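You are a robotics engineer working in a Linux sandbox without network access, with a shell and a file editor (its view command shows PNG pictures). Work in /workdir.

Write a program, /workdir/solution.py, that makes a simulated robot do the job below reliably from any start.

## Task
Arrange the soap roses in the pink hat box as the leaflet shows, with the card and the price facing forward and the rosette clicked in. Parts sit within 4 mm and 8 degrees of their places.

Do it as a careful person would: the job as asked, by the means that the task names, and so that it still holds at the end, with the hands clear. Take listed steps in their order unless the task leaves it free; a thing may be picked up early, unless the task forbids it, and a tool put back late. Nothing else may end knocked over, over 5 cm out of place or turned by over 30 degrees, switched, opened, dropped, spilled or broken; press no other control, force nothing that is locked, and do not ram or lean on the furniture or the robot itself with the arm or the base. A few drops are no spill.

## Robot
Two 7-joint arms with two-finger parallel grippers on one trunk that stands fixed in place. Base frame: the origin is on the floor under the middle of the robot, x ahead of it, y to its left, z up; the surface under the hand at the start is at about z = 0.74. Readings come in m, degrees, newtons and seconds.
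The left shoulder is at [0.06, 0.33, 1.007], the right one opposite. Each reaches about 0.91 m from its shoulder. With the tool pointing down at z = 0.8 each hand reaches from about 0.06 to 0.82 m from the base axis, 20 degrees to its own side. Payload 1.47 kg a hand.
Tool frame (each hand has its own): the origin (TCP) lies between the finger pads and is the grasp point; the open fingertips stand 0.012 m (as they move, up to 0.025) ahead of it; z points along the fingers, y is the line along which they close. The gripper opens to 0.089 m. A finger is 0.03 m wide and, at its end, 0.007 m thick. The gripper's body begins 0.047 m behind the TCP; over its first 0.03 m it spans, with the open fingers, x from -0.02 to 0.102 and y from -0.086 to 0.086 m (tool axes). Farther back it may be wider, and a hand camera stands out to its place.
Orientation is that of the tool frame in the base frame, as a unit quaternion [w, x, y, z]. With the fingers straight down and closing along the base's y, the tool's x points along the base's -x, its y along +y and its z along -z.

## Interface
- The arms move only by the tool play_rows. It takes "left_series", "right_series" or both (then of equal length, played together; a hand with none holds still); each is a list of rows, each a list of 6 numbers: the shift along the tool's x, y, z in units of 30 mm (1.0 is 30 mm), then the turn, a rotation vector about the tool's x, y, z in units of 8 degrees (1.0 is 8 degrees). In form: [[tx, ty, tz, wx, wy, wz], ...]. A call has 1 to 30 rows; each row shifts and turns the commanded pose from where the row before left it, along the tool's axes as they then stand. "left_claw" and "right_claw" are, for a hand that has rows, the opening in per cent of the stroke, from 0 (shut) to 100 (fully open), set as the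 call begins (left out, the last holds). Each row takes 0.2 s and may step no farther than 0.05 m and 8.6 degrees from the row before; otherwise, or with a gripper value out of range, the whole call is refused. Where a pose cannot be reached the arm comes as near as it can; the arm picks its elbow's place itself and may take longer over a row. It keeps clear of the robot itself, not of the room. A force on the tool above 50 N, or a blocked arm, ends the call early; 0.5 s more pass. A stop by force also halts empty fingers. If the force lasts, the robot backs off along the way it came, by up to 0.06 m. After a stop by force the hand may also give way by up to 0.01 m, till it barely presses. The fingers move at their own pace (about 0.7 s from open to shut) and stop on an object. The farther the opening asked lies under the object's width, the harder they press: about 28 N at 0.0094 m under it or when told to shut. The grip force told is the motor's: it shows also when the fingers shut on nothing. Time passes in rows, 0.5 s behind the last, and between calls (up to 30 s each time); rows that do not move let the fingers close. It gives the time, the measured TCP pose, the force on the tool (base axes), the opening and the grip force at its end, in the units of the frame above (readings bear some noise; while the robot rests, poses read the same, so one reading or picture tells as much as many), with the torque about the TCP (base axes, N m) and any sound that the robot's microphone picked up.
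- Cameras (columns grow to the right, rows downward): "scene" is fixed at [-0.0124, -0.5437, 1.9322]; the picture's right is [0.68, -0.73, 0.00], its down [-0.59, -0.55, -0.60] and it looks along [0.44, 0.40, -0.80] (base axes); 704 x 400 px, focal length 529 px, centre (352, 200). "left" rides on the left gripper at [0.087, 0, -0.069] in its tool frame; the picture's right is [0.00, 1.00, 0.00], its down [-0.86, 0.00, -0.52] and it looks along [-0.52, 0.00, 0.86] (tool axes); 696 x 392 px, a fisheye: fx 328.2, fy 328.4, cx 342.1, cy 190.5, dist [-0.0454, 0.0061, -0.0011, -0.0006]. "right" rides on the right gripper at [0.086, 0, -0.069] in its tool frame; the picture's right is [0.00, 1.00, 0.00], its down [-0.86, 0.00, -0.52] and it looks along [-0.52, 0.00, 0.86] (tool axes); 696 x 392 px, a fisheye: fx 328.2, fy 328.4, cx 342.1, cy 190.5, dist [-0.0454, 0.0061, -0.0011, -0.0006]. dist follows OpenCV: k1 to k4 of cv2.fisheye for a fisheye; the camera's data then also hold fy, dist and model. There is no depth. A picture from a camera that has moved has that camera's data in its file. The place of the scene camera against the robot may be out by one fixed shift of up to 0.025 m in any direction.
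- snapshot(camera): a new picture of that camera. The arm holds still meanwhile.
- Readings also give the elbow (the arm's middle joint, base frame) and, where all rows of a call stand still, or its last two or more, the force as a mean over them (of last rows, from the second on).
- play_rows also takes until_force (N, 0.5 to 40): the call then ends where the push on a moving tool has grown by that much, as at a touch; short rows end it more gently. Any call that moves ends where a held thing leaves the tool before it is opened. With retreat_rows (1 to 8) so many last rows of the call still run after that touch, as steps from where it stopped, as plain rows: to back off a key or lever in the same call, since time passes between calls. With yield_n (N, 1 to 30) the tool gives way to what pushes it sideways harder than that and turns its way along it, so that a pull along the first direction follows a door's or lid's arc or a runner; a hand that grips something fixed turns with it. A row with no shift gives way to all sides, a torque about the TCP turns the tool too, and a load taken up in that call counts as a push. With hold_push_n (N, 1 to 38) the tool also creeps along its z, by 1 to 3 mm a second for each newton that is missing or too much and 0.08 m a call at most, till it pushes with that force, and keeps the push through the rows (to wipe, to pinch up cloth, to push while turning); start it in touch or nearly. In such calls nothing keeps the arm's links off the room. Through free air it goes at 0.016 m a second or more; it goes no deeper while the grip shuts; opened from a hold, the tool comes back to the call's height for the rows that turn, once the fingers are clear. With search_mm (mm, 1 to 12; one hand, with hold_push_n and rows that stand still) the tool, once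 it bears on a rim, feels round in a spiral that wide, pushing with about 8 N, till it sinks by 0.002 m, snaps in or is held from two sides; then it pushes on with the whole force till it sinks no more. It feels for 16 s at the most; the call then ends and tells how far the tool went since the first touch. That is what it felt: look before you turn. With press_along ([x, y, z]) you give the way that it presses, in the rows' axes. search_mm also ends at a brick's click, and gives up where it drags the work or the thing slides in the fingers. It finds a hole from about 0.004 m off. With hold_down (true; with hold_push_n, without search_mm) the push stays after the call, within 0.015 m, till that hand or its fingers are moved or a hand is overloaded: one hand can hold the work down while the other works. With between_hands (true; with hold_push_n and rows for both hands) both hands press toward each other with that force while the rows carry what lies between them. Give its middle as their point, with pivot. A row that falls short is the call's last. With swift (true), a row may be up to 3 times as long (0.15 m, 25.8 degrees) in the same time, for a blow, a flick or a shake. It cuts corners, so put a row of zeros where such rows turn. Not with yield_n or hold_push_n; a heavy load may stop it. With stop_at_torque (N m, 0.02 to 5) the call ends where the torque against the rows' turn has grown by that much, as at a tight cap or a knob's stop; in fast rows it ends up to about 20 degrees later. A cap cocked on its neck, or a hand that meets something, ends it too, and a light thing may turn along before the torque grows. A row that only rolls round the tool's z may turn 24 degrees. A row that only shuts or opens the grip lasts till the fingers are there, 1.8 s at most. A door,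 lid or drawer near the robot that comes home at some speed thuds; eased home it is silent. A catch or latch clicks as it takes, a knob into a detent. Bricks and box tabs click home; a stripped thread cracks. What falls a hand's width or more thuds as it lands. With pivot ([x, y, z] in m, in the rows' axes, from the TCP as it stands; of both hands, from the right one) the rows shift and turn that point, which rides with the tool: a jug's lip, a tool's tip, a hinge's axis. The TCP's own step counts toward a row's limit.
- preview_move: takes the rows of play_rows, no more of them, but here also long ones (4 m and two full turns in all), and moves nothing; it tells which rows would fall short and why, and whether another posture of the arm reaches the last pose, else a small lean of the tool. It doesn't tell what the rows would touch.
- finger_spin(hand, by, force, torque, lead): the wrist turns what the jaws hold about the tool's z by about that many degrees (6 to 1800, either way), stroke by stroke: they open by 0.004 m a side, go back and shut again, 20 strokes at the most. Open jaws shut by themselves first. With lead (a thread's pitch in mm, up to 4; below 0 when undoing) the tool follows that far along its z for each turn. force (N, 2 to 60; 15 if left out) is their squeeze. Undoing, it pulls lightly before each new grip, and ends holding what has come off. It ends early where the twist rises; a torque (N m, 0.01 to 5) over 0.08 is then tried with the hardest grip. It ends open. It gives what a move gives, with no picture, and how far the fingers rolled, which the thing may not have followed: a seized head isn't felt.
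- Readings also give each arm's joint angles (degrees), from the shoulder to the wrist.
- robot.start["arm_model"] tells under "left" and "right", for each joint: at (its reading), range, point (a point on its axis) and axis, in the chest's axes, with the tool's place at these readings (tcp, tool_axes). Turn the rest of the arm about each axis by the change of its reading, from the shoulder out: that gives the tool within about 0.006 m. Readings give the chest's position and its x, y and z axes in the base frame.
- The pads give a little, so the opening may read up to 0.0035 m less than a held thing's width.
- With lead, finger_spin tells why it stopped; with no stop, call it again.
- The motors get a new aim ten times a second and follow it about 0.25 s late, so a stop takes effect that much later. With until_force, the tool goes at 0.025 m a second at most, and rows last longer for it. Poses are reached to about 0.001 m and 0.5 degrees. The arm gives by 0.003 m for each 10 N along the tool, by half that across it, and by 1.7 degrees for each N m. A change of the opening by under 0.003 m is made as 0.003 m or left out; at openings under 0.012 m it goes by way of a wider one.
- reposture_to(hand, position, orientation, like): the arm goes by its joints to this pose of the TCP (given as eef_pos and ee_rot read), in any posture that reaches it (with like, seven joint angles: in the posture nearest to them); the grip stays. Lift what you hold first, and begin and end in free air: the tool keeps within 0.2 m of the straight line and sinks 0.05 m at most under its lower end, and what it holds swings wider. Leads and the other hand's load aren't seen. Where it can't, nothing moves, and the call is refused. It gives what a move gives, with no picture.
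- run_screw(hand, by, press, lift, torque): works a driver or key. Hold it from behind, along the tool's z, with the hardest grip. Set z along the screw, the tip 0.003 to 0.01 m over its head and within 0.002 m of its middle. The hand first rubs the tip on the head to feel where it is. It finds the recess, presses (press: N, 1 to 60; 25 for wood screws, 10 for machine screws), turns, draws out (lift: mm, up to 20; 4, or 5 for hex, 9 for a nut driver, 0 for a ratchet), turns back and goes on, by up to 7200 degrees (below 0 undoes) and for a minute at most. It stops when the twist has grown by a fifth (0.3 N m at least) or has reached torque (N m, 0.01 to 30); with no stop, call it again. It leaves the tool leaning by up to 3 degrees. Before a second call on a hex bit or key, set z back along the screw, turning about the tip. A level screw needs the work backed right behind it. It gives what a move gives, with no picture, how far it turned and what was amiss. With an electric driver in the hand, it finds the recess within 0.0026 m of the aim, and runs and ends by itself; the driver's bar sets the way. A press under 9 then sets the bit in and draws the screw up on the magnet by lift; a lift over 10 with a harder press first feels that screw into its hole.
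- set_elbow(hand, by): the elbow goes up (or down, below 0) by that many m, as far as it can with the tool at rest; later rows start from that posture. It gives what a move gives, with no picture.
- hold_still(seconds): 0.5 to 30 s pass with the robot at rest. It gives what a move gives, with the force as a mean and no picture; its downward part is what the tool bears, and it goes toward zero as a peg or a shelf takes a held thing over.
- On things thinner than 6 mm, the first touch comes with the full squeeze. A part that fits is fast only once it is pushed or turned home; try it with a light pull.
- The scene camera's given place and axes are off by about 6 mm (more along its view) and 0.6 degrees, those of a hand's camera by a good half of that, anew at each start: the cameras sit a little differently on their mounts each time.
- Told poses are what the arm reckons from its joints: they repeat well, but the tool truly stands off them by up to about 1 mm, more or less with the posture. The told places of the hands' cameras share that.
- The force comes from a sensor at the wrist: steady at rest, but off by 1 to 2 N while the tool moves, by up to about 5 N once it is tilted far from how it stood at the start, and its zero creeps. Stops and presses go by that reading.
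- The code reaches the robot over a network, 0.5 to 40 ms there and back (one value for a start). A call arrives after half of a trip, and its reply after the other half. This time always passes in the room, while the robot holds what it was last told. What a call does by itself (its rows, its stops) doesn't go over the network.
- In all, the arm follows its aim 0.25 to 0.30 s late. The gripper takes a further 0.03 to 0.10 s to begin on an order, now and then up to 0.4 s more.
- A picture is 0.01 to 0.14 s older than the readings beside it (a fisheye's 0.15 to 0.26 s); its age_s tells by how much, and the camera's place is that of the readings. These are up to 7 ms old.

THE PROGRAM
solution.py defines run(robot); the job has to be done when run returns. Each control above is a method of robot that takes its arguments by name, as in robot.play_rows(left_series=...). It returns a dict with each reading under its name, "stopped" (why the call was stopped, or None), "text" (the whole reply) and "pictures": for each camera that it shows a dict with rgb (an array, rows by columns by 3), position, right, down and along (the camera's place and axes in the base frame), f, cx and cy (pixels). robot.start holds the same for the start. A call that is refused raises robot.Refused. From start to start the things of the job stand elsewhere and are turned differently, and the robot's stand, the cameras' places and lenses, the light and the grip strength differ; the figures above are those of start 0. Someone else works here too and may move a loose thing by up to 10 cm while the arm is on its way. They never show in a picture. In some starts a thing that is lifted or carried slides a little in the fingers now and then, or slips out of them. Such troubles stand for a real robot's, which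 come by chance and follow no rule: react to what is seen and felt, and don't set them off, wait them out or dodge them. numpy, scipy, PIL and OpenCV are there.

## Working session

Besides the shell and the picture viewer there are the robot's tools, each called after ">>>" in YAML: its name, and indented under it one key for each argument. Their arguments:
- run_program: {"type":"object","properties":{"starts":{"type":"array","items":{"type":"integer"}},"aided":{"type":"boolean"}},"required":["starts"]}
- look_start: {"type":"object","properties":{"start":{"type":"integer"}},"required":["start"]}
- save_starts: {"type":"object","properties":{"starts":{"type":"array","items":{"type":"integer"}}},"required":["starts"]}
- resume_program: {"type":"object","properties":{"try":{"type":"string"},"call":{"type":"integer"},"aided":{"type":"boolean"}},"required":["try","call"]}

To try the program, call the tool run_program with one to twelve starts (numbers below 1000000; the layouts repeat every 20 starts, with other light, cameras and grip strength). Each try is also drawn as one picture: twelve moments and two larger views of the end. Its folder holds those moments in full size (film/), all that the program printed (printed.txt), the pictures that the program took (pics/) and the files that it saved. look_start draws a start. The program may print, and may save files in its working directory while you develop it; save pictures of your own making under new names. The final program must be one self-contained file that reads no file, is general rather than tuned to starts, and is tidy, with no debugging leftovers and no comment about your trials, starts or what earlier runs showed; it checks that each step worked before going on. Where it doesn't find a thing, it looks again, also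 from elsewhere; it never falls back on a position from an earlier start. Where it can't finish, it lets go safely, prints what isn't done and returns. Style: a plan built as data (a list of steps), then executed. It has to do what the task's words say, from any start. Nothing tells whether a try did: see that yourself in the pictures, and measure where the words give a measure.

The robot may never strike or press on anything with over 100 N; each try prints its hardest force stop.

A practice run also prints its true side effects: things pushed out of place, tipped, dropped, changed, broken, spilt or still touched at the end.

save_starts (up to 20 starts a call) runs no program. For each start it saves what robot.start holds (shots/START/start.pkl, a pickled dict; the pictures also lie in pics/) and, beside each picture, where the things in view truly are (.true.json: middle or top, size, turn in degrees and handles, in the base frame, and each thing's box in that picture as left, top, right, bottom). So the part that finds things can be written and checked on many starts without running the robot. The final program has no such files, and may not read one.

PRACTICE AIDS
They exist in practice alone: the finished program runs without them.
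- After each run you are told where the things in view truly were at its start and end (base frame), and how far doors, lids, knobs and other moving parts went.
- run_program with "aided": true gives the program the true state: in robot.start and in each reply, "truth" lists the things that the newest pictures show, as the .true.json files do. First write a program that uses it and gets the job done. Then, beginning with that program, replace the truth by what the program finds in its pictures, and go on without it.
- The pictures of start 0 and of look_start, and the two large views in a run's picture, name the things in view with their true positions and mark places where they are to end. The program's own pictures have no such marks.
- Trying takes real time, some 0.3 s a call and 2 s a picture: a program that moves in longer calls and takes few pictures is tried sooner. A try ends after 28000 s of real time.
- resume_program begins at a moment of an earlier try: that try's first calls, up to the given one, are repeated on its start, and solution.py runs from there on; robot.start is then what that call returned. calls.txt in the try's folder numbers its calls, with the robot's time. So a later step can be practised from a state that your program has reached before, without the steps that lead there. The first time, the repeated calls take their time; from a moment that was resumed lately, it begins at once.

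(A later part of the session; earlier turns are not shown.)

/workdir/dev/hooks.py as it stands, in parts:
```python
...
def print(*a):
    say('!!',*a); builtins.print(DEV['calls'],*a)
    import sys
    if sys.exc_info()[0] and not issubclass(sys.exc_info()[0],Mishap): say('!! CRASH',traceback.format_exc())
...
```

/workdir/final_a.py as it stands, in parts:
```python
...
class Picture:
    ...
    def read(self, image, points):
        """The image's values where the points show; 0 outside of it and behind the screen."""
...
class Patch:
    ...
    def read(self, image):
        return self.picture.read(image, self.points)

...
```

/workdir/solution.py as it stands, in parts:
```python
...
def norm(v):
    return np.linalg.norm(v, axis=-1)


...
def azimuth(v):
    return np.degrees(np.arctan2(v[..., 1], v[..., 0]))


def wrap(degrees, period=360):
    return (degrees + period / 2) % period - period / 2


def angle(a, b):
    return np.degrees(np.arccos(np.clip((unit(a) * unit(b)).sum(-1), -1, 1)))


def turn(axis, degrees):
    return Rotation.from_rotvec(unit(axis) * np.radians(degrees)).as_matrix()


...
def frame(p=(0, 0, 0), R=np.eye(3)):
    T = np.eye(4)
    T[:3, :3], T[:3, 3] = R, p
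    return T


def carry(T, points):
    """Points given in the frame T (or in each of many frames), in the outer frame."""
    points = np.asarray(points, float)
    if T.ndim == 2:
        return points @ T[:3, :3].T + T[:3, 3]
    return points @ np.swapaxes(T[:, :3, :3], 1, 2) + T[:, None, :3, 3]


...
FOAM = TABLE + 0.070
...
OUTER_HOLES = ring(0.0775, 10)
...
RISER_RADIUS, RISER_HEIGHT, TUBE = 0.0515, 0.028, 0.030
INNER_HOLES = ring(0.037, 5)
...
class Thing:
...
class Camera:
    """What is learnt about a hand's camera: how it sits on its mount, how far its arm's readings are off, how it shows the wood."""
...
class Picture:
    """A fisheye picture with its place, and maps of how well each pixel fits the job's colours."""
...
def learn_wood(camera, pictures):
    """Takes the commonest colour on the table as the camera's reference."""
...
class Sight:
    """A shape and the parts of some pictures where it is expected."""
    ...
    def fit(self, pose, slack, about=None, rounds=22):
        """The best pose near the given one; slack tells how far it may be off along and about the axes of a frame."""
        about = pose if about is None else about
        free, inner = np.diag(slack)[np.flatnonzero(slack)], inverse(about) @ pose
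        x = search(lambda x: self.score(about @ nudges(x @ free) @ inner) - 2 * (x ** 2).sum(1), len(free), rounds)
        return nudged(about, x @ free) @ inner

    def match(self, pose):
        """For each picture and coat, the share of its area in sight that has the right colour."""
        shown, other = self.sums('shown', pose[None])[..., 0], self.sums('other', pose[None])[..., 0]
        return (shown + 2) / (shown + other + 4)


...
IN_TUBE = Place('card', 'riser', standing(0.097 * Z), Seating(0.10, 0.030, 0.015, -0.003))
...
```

View /workdir/v/end_146.png

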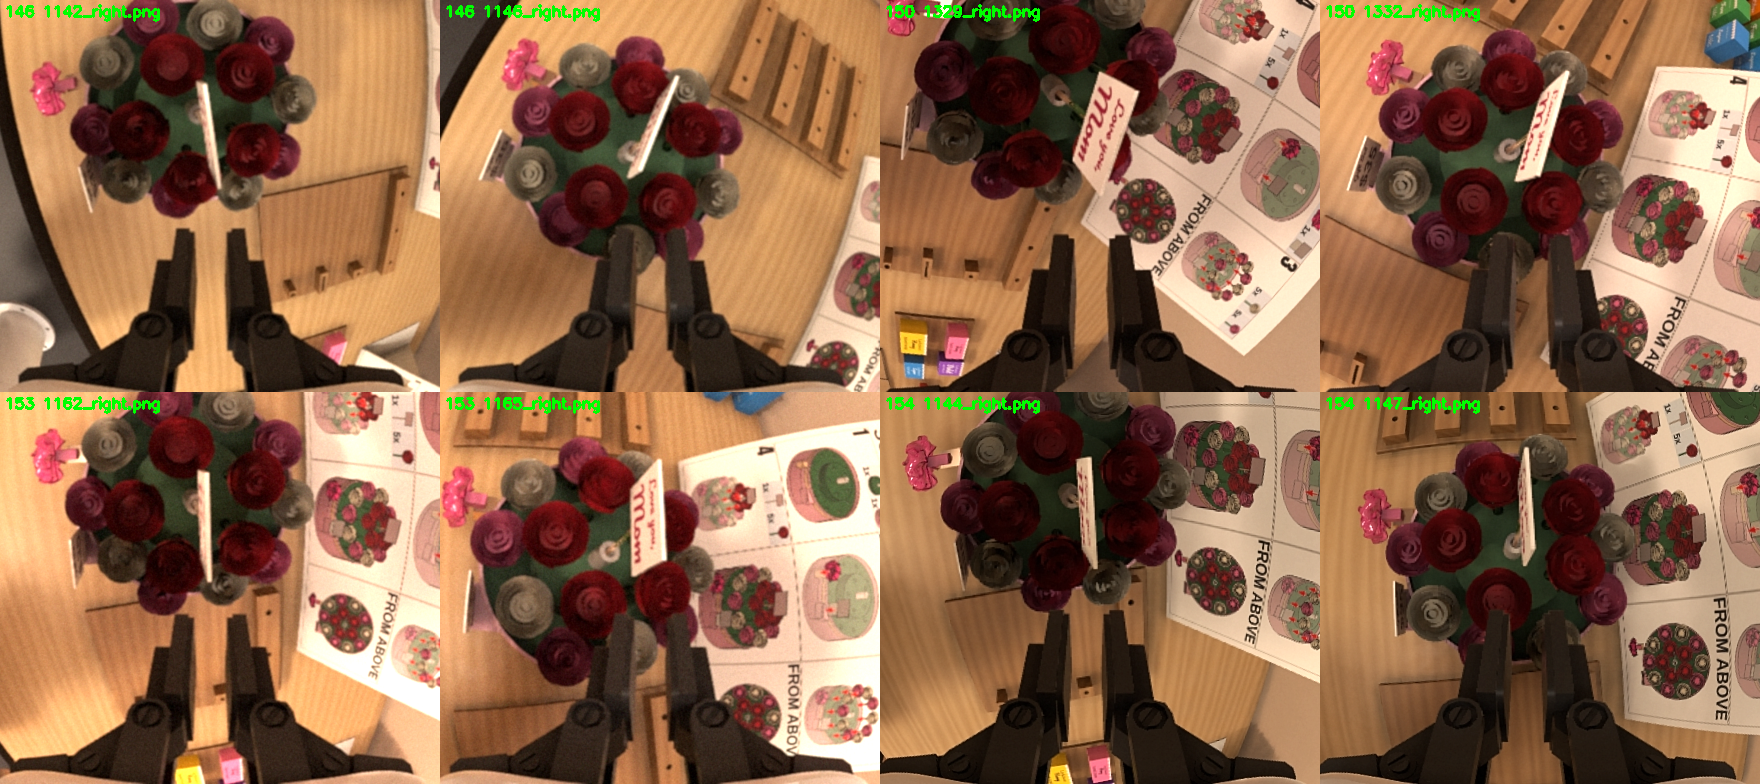

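View /workdir/v/end_155.png

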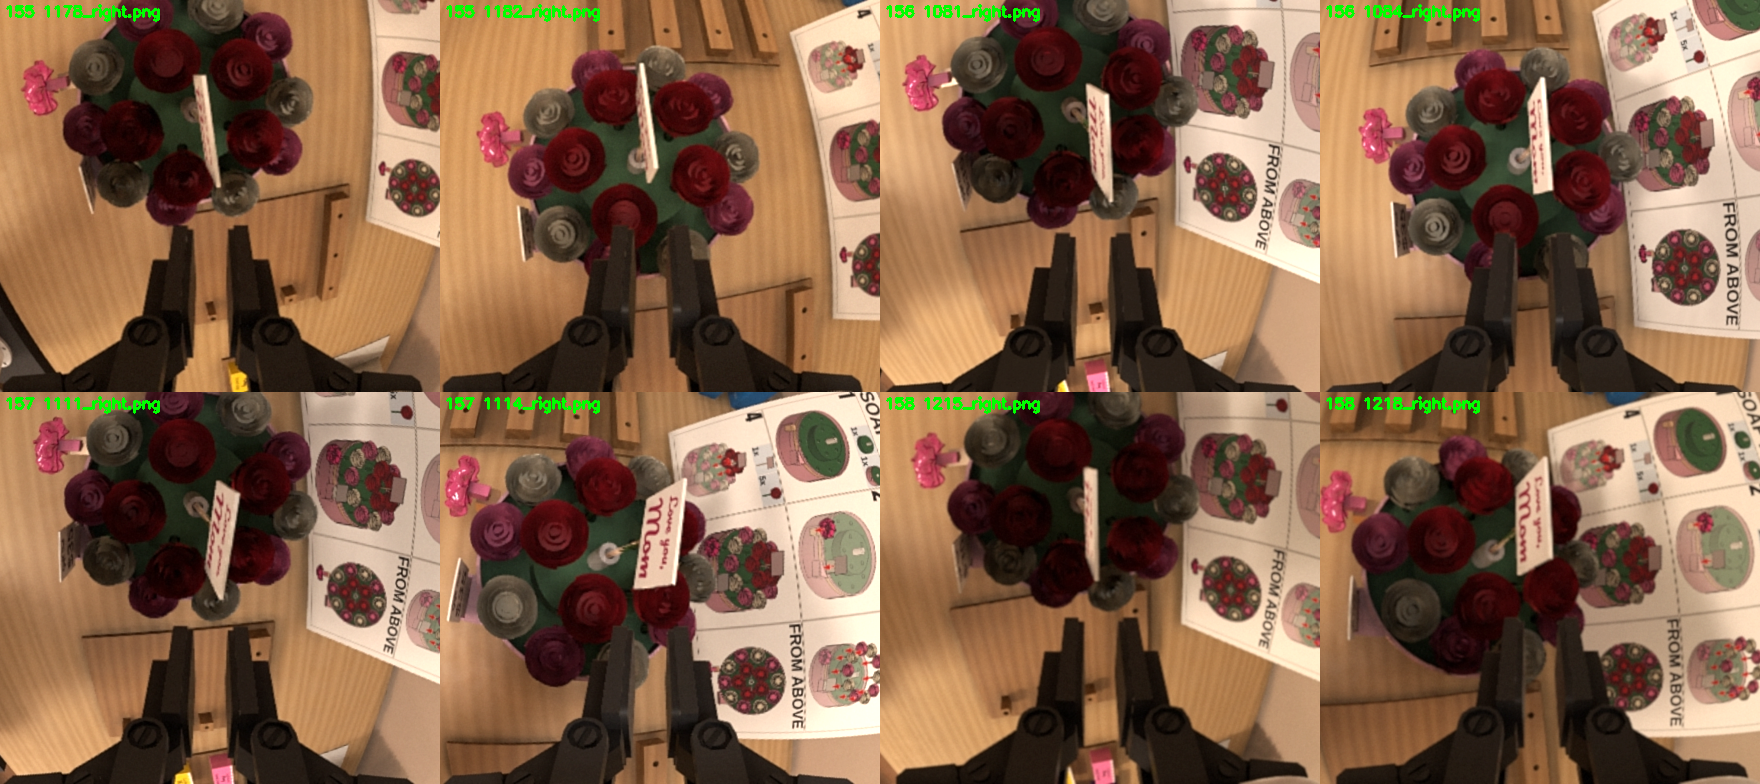

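View /workdir/v/end_159.png

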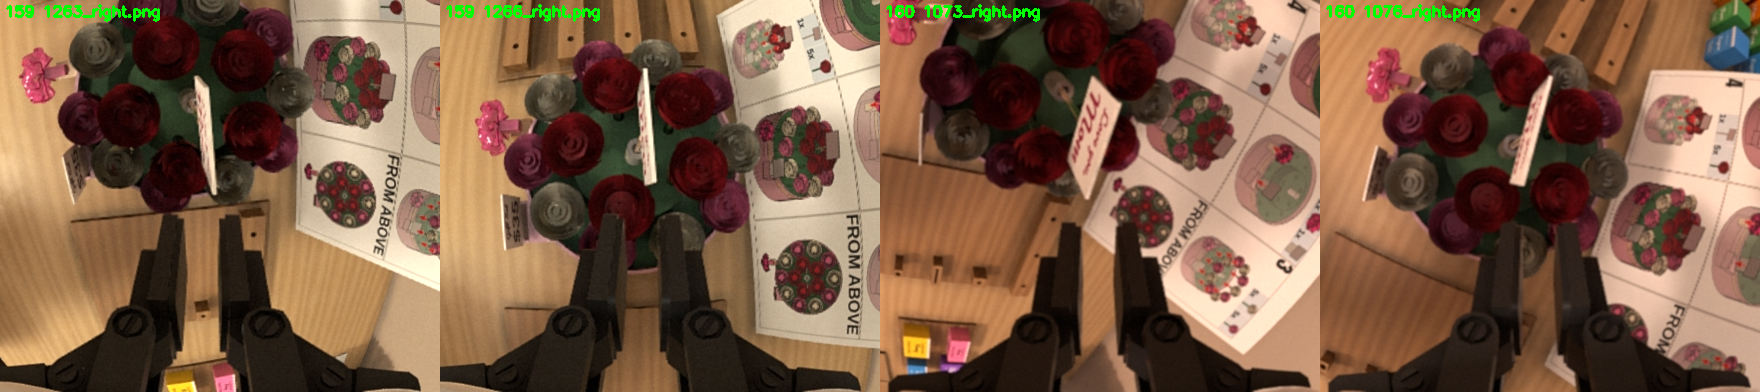

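```bash
cd /workdir; cat runs/046_start146/pics/1146_right.json | head -c 700; echo; cat > meas.py <<'EOF'
import glob,os,json
from solution import *
from PIL import Image
E={146:(.397,-.008,-89,-89,"462 -54 419 65 461 42 332 41 371 69 425 -81 317 -8 478 -6 373 -79 332 -55","385 -47 355 -8 430 -32 428 19"),
150:(.620,.015,-85,-13,"689 -28 652 -59 540 8 560 -38 588 89 556 56 681 68 701 22 601 -63 636 93","655 -7 579 12 611 -26 653 40"),
153:(.612,.019,-99,-99,"684 57 628 -56 577 -53 647 91 533 31 546 -17 670 -38 555 74 599 98 693 7","571 25 605 60 650 36 641 -11"),
154:(.625,.016,-93,-93,"693 62 567 63 604 90 559 -28 690 -32 648 -61 545 21 705 16 597 -59 655 92","610 -22 661 36 583 18 659 -7"),
155:(.508,.033,-89,-89,"482 110 444 -15 427 32 587 32 572 83 534 -42 574 -12 533 110 482 -42 442 79","494 -6 542 12 466 32 539 59"),
156:(.638,.012,-91,-91,"615 89 666 88 700 -33 663 -65 701 57 720 10 559 14 574 59 612 -64 573 -33","624 -27 625 51 673 -11 673 34"),
157:(.628,.020,-103,-31,"551 38 556 -13 587 -49 671 89 704 51 636 -61 682 -37 708 2 621 100 576 79","588 28 607 -16 667 35 655 -12"),
158:(.634,-.039,-96,48,"604 -108 570 -78 694 -94 576 16 704 2 652 -118 618 40 669 34 555 -31 715 -48","593 -37 618 -77 665 -68 671 -20"),
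159:(.622,.049,-91,-92,"598 125 558 97 686 1 645 -24 595 -23 646 124 686 95 702 47 541 49 558 6","607 10 580 50 654 74 608 88"),
160:(.619,.037,-80,64,"540 24 606 -38 562 -19 675 95 547 74 691 1 699 51 581 109 657 -34","656 18 602 74 647 67 579 29 614 -4")}
def load(p,cam):
    d=json.load(open(p[:-4]+'.json')); d=d.get('camera',d) if isinstance(d.get('camera'),dict) else d
    return Picture(dict(d,rgb=np.array(Image.open(p).convert('RGB'))),cam,0.012)
for s,(x,y,yaw,ry,o,r) in E.items():
    box=frame([x,y,FOAM],turn(Z,yaw-90)); riser=frame([x,y,FOAM+RISER_HEIGHT],turn(Z,ry-90))
    off=lambda t,H: (norm(np.array(t.split(),float).reshape(-1,1,2)-1000*H[None,:,:2]).min(1))
    a,b=off(o,carry(box,OUTER_HOLES)),off(r,carry(riser,INNER_HOLES))
    P=[p for p in sorted(glob.glob(f'runs/046_start{s}/pics/*_right.png'),key=lambda p:int(os.path.basename(p).split('_')[0]))]
    cam=Camera(); learn_wood(cam,[load(p,cam) for p in P[1:7]]); pics=[load(p,cam) for p in P[-2:]]
    seat=box@frame(RISER_HEIGHT*Z)@IN_TUBE.pose; S=Sight(Thing('card',seat).coats,pics,seat)
    q=S.fit(seat,[.002,.002,.002,.06,.06,.15],seat@frame(.085*Z))
    print(s,'outer mean %.1f max %.1f | red mean %.1f max %.1f |'%(a.mean(),a.max(),b.mean(),b.max()),'card lean %.1f yaw %.1f match'%(angle(q[:3,2],-Z),wrap(azimuth(q[:3,0])-azimuth(seat[:3,0]))),S.match(q).ravel().round(2))
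EOF
python meas.py
```

```text
{"position": [0.3693, -0.0548, 1.108], "right": [0.8879, 0.3933, 0.2387], "down": [0.4059, -0.9139, -0.0041], "along": [0.2165, 0.1005, -0.9711], "f": 328.2, "cx": 342.1, "cy": 190.5, "fy": 328.4, "dist": [-0.0454, 0.0061, -0.0011, -0.0006], "model": "fisheye", "age_s": 0.184}
146 outer mean 3.2 max 4.8 | red mean 4.4 max 5.0 | card lean 0.0 yaw 2.0 match [0.91 0.9 ]
150 outer mean 3.1 max 4.0 | red mean 4.7 max 5.1 | card lean 6.1 yaw 1.3 match [0.84 0.87]
153 outer mean 3.3 max 4.5 | red mean 4.7 max 5.0 | card lean 2.6 yaw 4.2 match [0.94 0.83]
154 outer mean 3.4 max 4.8 | red mean 4.8 max 5.3 | card lean 4.9 yaw -0.3 match [0.89 0.91]
155 outer mean 3.1 max 4.0 | red mean 4.4 max 5.0 | card lean 4.0 yaw 0.0 match [0.91 0.91]
156 outer mean 2.6 max 4.6 | red mean 4.7 max 5.5 | card lean 6.0 yaw -0.7 match [0.91 0.91]
157 outer mean 3.2 max 4.7 | red mean 4.6 max 5.0 | card lean 6.8 yaw 1.3 match [0.87 0.85]
158 outer mean 3.3 max 4.1 | red mean 4.8 max 5.5 | card lean 0.8 yaw 1.9 match [0.94 0.86]
159 outer mean 2.2 max 3.8 | red mean 4.9 max 5.1 | card lean 1.0 yaw 0.4 match [0.94 0.94]
160 outer mean 3.3 max 3.9 | red mean 4.3 max 4.7 | card lean 1.7 yaw -1.4 match [0.85 0.93]
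```

```bash
cd /workdir; ls dev; head -30 t44.py t45.py | cut -c1-200
```

```text
base.py
e1.py
e2.py
e3.py
e4.py
e5.py
e6.py
e7.py
e8.py
e9.py
e_card.py
e_feel.py
e_fold.py
e_ros.py
e_sheets.py
f1.py
hooks.py
kin.py
x1.py
==> t44.py <==
exec(open('t43.py').read().split("for over in")[0])
pr=next(t for t in all_ if t.kind=='price')
t=Thing('price',frame(np.r_[pr.at[:2]+[-.15,.1],TABLE+.009],axes(heading(70),Z))); job.scene.things=[x for x in all_ if x is not pr]+[t]
ch=arm.choose
def choose(paths,costs,needs,near=None,ignore=()):
    print(paths.shape,[ (arm.clearance(paths[:,k],s,ignore)-l).round(3) for k,(s,l) in enumerate(needs)]); print(paths[0,1].round(3)); print(arm.kinematics.solve(paths[:,0]))
    q=arm.kinematics.solve(paths[:,0])[0]
    for k in range(6): q,ok=arm.kinematics.follow(paths[:,k],q,steps=8); print(paths[0,k,:3,3],np.degrees(q[0]).round(),ok,arm.link_clearance(q,ignore))
    print(np.degrees([arm.kinematics.low,arm.kinematics.high])); raise SystemExit
arm.choose=choose
job.sweep_along(arm,t,job.scene.way_to_edge(t))

==> t45.py <==
exec(open('t43.py').read().split("for over in")[0])
K=arm.kinematics; K.high[3]=np.radians(175); job.scene.things=[job.box]
for x,y in ((.195,-.49),(.195,-.51),(.25,-.5),(.3,-.47),(.35,-.42),(.35,-.3)):
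  for az in (-15,0,15,30,50):
    P_=frame([x,y,.745],turn(Z,az))@FORKS; q,ok=K.solve(P_); cl=arm.clearance(P_,gripper_balls(FORK_WIDTH)); lc=arm.link_clearance(q)
    print(x,y,az,['%d/%d/%d/%d'%(np.degrees(a[3]),np.degrees(a[5]),c*1000,l*1000) if o else None for a,o,c,l in zip(q,ok,cl,lc)][2:])
```

```bash
cd /workdir && cmp solution.py final_a.py && echo same && wc -l solution.py && python -c "import ast;ast.parse(open('solution.py').read());print('parses')" && grep -n "open(\|truth\|pickle\|imread\|imwrite" solution.py | head; ls -dt tries/* runs/* 2>/dev/null | head -5; ls | head -80
```

```text
same
2206 solution.py
parses
runs/046_start150
runs/046_start159
runs/046_start158
runs/046_start153
runs/046_start155
a.txt
au.py
b.txt
ba.py
cal.pkl
dbg1.py
dbg2.py
dbg3.py
dbg4.py
dev
dv.py
ed.py
endv.py
fake.py
final_a.py
fv.py
lg.sh
meas.py
mk.py
mont.py
p1.py
p2.py
p3.py
p4.py
p5.py
pics
pv.py
runs
shots
solution.py
src
src_v23
src_v26
src_v27
src_v32
src_v38
src_v41
src_v42
src_v45
start0
t1.py
t10.py
t11.py
t12.py
t13.py
t14.py
t15.py
t16.py
t17.py
t18.py
t19.py
t2.py
t20.py
t21.py
t22.py
t23.py
t24.py
t25.py
t26.py
t27.py
t28.py
t29.py
t3.py
t30.py
t31.py
t32.py
t33.py
t34.py
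t35.py
t36.py
t37.py
t38.py
t39.py
t4.py
t40.py
t41.py
t42.py
t43.py
t44.py
```

```bash
cd /workdir; cat meas.py; ls runs/046_start150; ls src
```

```text
import glob,os,json
from solution import *
from PIL import Image
E={146:(.397,-.008,-89,-89,"462 -54 419 65 461 42 332 41 371 69 425 -81 317 -8 478 -6 373 -79 332 -55","385 -47 355 -8 430 -32 428 19"),
150:(.620,.015,-85,-13,"689 -28 652 -59 540 8 560 -38 588 89 556 56 681 68 701 22 601 -63 636 93","655 -7 579 12 611 -26 653 40"),
153:(.612,.019,-99,-99,"684 57 628 -56 577 -53 647 91 533 31 546 -17 670 -38 555 74 599 98 693 7","571 25 605 60 650 36 641 -11"),
154:(.625,.016,-93,-93,"693 62 567 63 604 90 559 -28 690 -32 648 -61 545 21 705 16 597 -59 655 92","610 -22 661 36 583 18 659 -7"),
155:(.508,.033,-89,-89,"482 110 444 -15 427 32 587 32 572 83 534 -42 574 -12 533 110 482 -42 442 79","494 -6 542 12 466 32 539 59"),
156:(.638,.012,-91,-91,"615 89 666 88 700 -33 663 -65 701 57 720 10 559 14 574 59 612 -64 573 -33","624 -27 625 51 673 -11 673 34"),
157:(.628,.020,-103,-31,"551 38 556 -13 587 -49 671 89 704 51 636 -61 682 -37 708 2 621 100 576 79","588 28 607 -16 667 35 655 -12"),
158:(.634,-.039,-96,48,"604 -108 570 -78 694 -94 576 16 704 2 652 -118 618 40 669 34 555 -31 715 -48","593 -37 618 -77 665 -68 671 -20"),
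159:(.622,.049,-91,-92,"598 125 558 97 686 1 645 -24 595 -23 646 124 686 95 702 47 541 49 558 6","607 10 580 50 654 74 608 88"),
160:(.619,.037,-80,64,"540 24 606 -38 562 -19 675 95 547 74 691 1 699 51 581 109 657 -34","656 18 602 74 647 67 579 29 614 -4")}
def load(p,cam):
    d=json.load(open(p[:-4]+'.json')); d=d.get('camera',d) if isinstance(d.get('camera'),dict) else d
    return Picture(dict(d,rgb=np.array(Image.open(p).convert('RGB'))),cam,0.012)
for s,(x,y,yaw,ry,o,r) in E.items():
    box=frame([x,y,FOAM],turn(Z,yaw-90)); riser=frame([x,y,FOAM+RISER_HEIGHT],turn(Z,ry-90))
    off=lambda t,H: (norm(np.array(t.split(),float).reshape(-1,1,2)-1000*H[None,:,:2]).min(1))
    a,b=off(o,carry(box,OUTER_HOLES)),off(r,carry(riser,INNER_HOLES))
    P=[p for p in sorted(glob.glob(f'runs/046_start{s}/pics/*_right.png'),key=lambda p:int(os.path.basename(p).split('_')[0]))]
    cam=Camera(); learn_wood(cam,[load(p,cam) for p in P[1:7]]); pics=[load(p,cam) for p in P[-2:]]
    seat=box@frame(RISER_HEIGHT*Z)@IN_TUBE.pose; S=Sight(Thing('card',seat).coats,pics,seat)
    q=S.fit(seat,[.002,.002,.002,.06,.06,.15],seat@frame(.085*Z))
    print(s,'outer mean %.1f max %.1f | red mean %.1f max %.1f |'%(a.mean(),a.max(),b.mean(),b.max()),'card lean %.1f yaw %.1f match'%(angle(q[:3,2],-Z),wrap(azimuth(q[:3,0])-azimuth(seat[:3,0]))),S.match(q).ravel().round(2))
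calls.txt
film
film.png
pics
printed.txt
solution.py
10_geo.py
15_const.py
17_things.py
20_pic.py
25_fit.py
30_find.py
32_loose.py
40_scene.py
50_arm.py
60_grips.py
70_job.py
90_plan.py
```

```bash
cd /workdir && cat src/17_things.py | head -170; grep -n "IN_TUBE\|IN_POCKET\|IN_SOCKET\|class Sight" solution.py; sed -n '/^class Sight/,/^def /p' solution.py | head -130
```

```text
# ---------------------------------------------------------------- the things' shapes
# A loose thing's z axis points to the end that goes into its place, its x axis out of its face.

def lathe(*profile):
    """The corners of a convex body round the z axis, from its radii and their heights."""
    return np.concatenate([ring(radius, 12, z) for radius, z in profile])


def price_end(grown):
    """The part of the price that stands out of the fingers, grown by this much at its edges."""
    return [grid([-0.0008, 0.0008], [-half - grown, half + grown], [0.008, end + grown]) for half, end in ((0.021, 0.028), (0.015, 0.058))]


@dataclass
class Coat:
    """Convex bodies of one colour. Pixels of the hiding colours tell nothing about them."""
    colour: str
    bodies: list
    weight: float = 1.0
    hiding: tuple = ()


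@dataclass
class Solid:
    """A block with these half sizes; with two of them, a cylinder's radius and half height."""
    pose: np.ndarray
    half: tuple

    def distance(self, points):
        p = np.abs((points - self.pose[:3, 3]) @ self.pose[:3, :3])
        if len(self.half) == 2:
            p = np.stack([np.hypot(p[..., 0], p[..., 1]), p[..., 2]], -1)
        p = p - self.half
        return norm(np.maximum(p, 0)) + np.minimum(p.max(-1), 0)

    def balls(self, pose):
        """Spheres that fill it, in the frame in which its thing has this pose."""
        half = np.r_[self.half[0], self.half][-3:]
        radius = max(half.min(), 0.005)
        filling = balls(radius, *[np.linspace(-1, 1, int(np.ceil(h / radius))) * max(h - radius, 0) for h in half])
        return carry_balls(pose @ self.pose, filling)


def rod(radius, low, high):
    return Solid(frame((low + high) / 2 * Z), (radius, (high - low) / 2))


def block(*ranges):
    return Solid(frame(np.mean(ranges, 1)), tuple(np.ptp(ranges, axis=1) / 2))


def balls(radius, *ranges):
    """Spheres on a grid, each a row of x, y, z and radius."""
    return grid(*ranges, [radius])


def carry_balls(T, spheres):
    return np.c_[carry(T, spheres[:, :3]), spheres[:, 3]]


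SHEETS = ('card', 'price')
STEM = [lathe((0.0025, 0.0), (0.0025, 0.0395), (0.0012, 0.041)), lathe((0.0026, 0.002), (0.0055, -0.004))]
HEAD = [lathe((0.008, -0.008), (0.0165, -0.014), (0.0195, -0.023), (0.0185, -0.034), (0.013, -0.040))]
POST = [grid([-0.0027, 0.014], [-0.0045, 0.0045], [-0.005, 0.005]), lathe((0.003, 0.005), (0.003, 0.0205), (0.0014, 0.0225))]
SATIN = [lathe((0.016, 0.0125), (0.0246, 0.019), (0.0246, 0.0255), (0.013, 0.032))[:, ::-1] - 0.0055 * Z]
CARD = [grid([-0.001, 0.001], [-0.028, 0.028], [-0.019, 0.019])]
STICK = [lathe((0.0013, 0.022), (0.0013, 0.095))]
PRICE = [grid([-0.0008, 0.0008], [-0.021, 0.021], [-0.014, 0.028])]

SOLIDS = {
    'box': [rod(BOX_RADIUS + 0.002, TABLE - FOAM, RIM), block((0.095, 0.114), (-0.05, -0.03), (-0.022, 0.006)),
            block((0.088, 0.106), (0.027, 0.066), (-0.022, 0.006))],
    'riser': [rod(RISER_RADIUS, -RISER_HEIGHT, 0), rod(0.008, 0, TUBE)],
    'rose': [rod(0.02, -0.039, -0.008), rod(0.003, -0.008, 0.041)],
    'rosette': [Solid(frame([0.023, 0, -0.0055], axes(X, Z)), (0.024, 0.008)), block((-0.003, 0.015), (-0.005, 0.005), (-0.005, 0.022))],
    'price': [block((-0.001, 0.001), (-0.021, 0.021), (-0.014, 0.058))],
    'card': [block((-0.001, 0.001), (-0.028, 0.028), (-0.019, 0.019)), rod(0.002, 0.019, 0.097)],
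}

# The two wooden boards that the parts come on: their holes as seen from above, and their bodies.
PLATE = block((-0.131, 0.131), (-0.1, 0.1), (0, 0.008))
RACK_ROWS, RACK_HOLES = 0.0673 * np.array([1.5, 0.5, -0.5, -1.5]), 0.0673 * np.array([-1, 0, 1])
RACK_BARS = [block((x - 0.0155, x + 0.0155), (-0.093, 0.093), (0, RACKS)) for x in RACK_ROWS]
HOLDERS = np.array([[0.030, -0.065, 0], [-0.035, -0.062, 0], [-0.094, -0.061, 0]])
BOARDS = [(grid(RACK_ROWS, RACK_HOLES, [0]), [PLATE, *RACK_BARS]),
          (np.r_[grid(RACK_ROWS[:1], RACK_HOLES, [0]), HOLDERS],
           [PLATE, RACK_BARS[0], *[Solid(frame(at + RACKS / 2 * Z), (0.009, y, RACKS / 2)) for at, y in zip(HOLDERS, (0.009, 0.02, 0.009))]])]


@dataclass(eq=False)
class Thing:
    kind: str
    pose: np.ndarray
    colour: str = ''
    score: float = 0.0
    place: object = None
    retries: int = 0
    held: str = ''

    @property
    def at(self):
        return self.pose[:3, 3]

    @property
    def upright(self):
        return self.kind == 'riser' or bool(self.pose[2, 2] < -0.9)

    @property
    def name(self):
        return f'{self.colour} {self.kind}'.strip()

    @property
    def solids(self):
        return [Solid(self.pose @ solid.pose, solid.half) for solid in SOLIDS[self.kind]]

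    @property
    def coats(self):
        if self.kind == 'rose' and self.held == 'head':
            return [Coat('stem', STEM)]
        if self.kind == 'rose' and (self.held or self.upright):
            return [Coat(self.colour, HEAD, 0.15)]
        if self.kind == 'rose':
            return [Coat('stem', STEM, 1.0, (self.colour,)), Coat(self.colour, HEAD, 0.25, ('stem',))]
        if self.kind == 'rosette':
            bodies = [body * [1, 0.7 if self.held else 1, 1] for body in POST + SATIN]
            return [Coat('satin' if self.held else 'post', bodies[:2]), Coat('satin', bodies, 0.6)]
        if self.held == 'faces':
            return [Coat('white', CARD, 0.02, ('satin',)), Coat('line', STICK)]
        if self.held == 'plate':
            # Only its edges count, so that white things behind it do not draw it their way.
            return [Coat('white', price_end(grown), weight, ('satin',)) for grown, weight in ((0, 2), (0.003, -1), (-0.003, -1))]
        if self.kind == 'card':
            return [Coat('white', CARD, 1.0, ('satin',))] if self.upright else [Coat('paper', CARD, 1.0, ('satin',)), Coat('line', STICK)]
        return [Coat('white', PRICE, 1.0, ('satin',))]
568:class Sight:
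1443:IN_SOCKET = Place('rosette', 'box', standing(SOCKET + 0.006 * Z), Seating(0.07, 0.017, 0.007, 0.002))
1444:IN_POCKET = Place('price', 'box', standing(POCKET + 0.035 * Z), Seating(0.07, 0.023, 0.010, -0.002, search=0.0016, force=4.0))
1449:IN_TUBE = Place('card', 'riser', standing(0.097 * Z), Seating(0.10, 0.030, 0.015, -0.003))
1560:        if self.seated_riser and not any(map(self.filling, [*IN_RISER, IN_TUBE])) and self.measure_box(pictures)[2] > 4:
1992:            tools, seated = rosette.pose @ BY_POST.holds, self.seat_of(IN_SOCKET) @ BY_POST.holds
1998:        rosette = self.filling(IN_SOCKET)
2165:    Step(3, 'rosette in its socket', Job.put, IN_SOCKET),
2166:    Step(4, 'rosette clicked in', Job.click_in, needs=IN_SOCKET),
2167:    Step(5, 'price in its pocket', Job.put, IN_POCKET),
2170:    Step(8, 'card in the tube', Job.put, IN_TUBE, ON_KEY),
class Sight:
    """A shape and the parts of some pictures where it is expected."""

    def __init__(self, coats, pictures, pose, margin=0.02, step=0.0005):
        self.coats = coats
        corners = np.concatenate([body for coat in coats for body in coat.bodies])
        middle = (corners.min(0) + corners.max(0)) / 2
        half = norm(corners - middle).max() + margin
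        self.patches = [Patch(picture, carry(pose, middle), pose[:3, 2], half, coats, step) for picture in pictures]

    def sums(self, layer, poses):
        return np.array([[patch.cover(image, poses, coat.bodies) for coat, image in zip(self.coats, getattr(patch, layer))]
                         for patch in self.patches])

    def score(self, poses):
        return np.array([coat.weight for coat in self.coats]) @ self.sums('gain', poses).sum(0)

    def fit(self, pose, slack, about=None, rounds=22):
        """The best pose near the given one; slack tells how far it may be off along and about the axes of a frame."""
        about = pose if about is None else about
        free, inner = np.diag(slack)[np.flatnonzero(slack)], inverse(about) @ pose
        x = search(lambda x: self.score(about @ nudges(x @ free) @ inner) - 2 * (x ** 2).sum(1), len(free), rounds)
        return nudged(about, x @ free) @ inner

    def match(self, pose):
        """For each picture and coat, the share of its area in sight that has the right colour."""
        shown, other = self.sums('shown', pose[None])[..., 0], self.sums('other', pose[None])[..., 0]
        return (shown + 2) / (shown + other + 4)


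# ---------------------------------------------------------------- finding things

def level_grid(centre, half, step):
```

```bash
cd /workdir && cat src/90_plan.py; cat runs/046_start150/printed.txt | tail -40; ls runs/046_start150/pics | wc -l
```

```text
# ---------------------------------------------------------------- the plan

TRIES, MOST_MISHAPS = 6, 20


@dataclass(eq=False)
class Step:
    """Stages are taken in their order; within a stage a step that fails is put off behind the others."""
    stage: int
    name: str
    action: object
    place: Place = None
    needs: Place = None


def far_first(places):
    return sorted(enumerate(places, 1), key=lambda numbered: numbered[1].pose[0, 3])


PLAN = [
    Step(0, 'look over the bench', Job.survey),
    Step(1, 'turn the box to the front', Job.face_box),
    Step(2, 'riser on the key', Job.put, ON_KEY),
    Step(3, 'rosette in its socket', Job.put, IN_SOCKET),
    Step(4, 'rosette clicked in', Job.click_in, needs=IN_SOCKET),
    Step(5, 'price in its pocket', Job.put, IN_POCKET),
    *[Step(6, f'{place.colour} rose in outer hole {k}', Job.put, place) for k, place in far_first(IN_FOAM)],
    *[Step(7, f'red rose in inner hole {k}', Job.put, place, ON_KEY) for k, place in far_first(IN_RISER)],
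    Step(8, 'card in the tube', Job.put, IN_TUBE, ON_KEY),
    Step(9, 'hands clear', Job.finish),
]


def run(robot):
    job = Job(robot, [step.place for step in PLAN if step.place])
    finished, failures, shaken = set(), Counter(), False

    def is_done(step):
        return job.filling(step.place) if step.place else step in finished

    def is_due(step):
        if step.action == Job.survey or step.action == Job.finish:
            return failures[step] < TRIES
        ready = job.filling(step.needs) if step.needs else job.box
        return ready and failures[step] < TRIES and failures.total() < MOST_MISHAPS

    def urgency(step):
        in_hand = job.holder and step.place and step.place.takes(job.holder.load)
        return step.stage, not in_hand, failures[step]

    while due := [step for step in PLAN if not is_done(step) and is_due(step)]:
        step = min(due, key=urgency)
        try:
            if shaken and step.action not in (Job.survey, Job.finish):
                job.recover(step.place)
            step.action(job, *[step.place] if step.place else [])
            finished.add(step)
            shaken = False
        except Exception as mishap:
            print(f'{step.name}: {mishap}')
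            failures[step] += 1
            shaken = True
    for step in PLAN:
        if not is_done(step):
            print('not done:', step.name)
rosette in its socket: the right hand has no room to grip the rosette
rosette in its socket: the rosette lay badly and was moved to a free spot
pink rose in outer hole 1: the pink rose lay badly and was moved to a free spot
red rose in inner hole 1: the fingers missed the red rose
460
```

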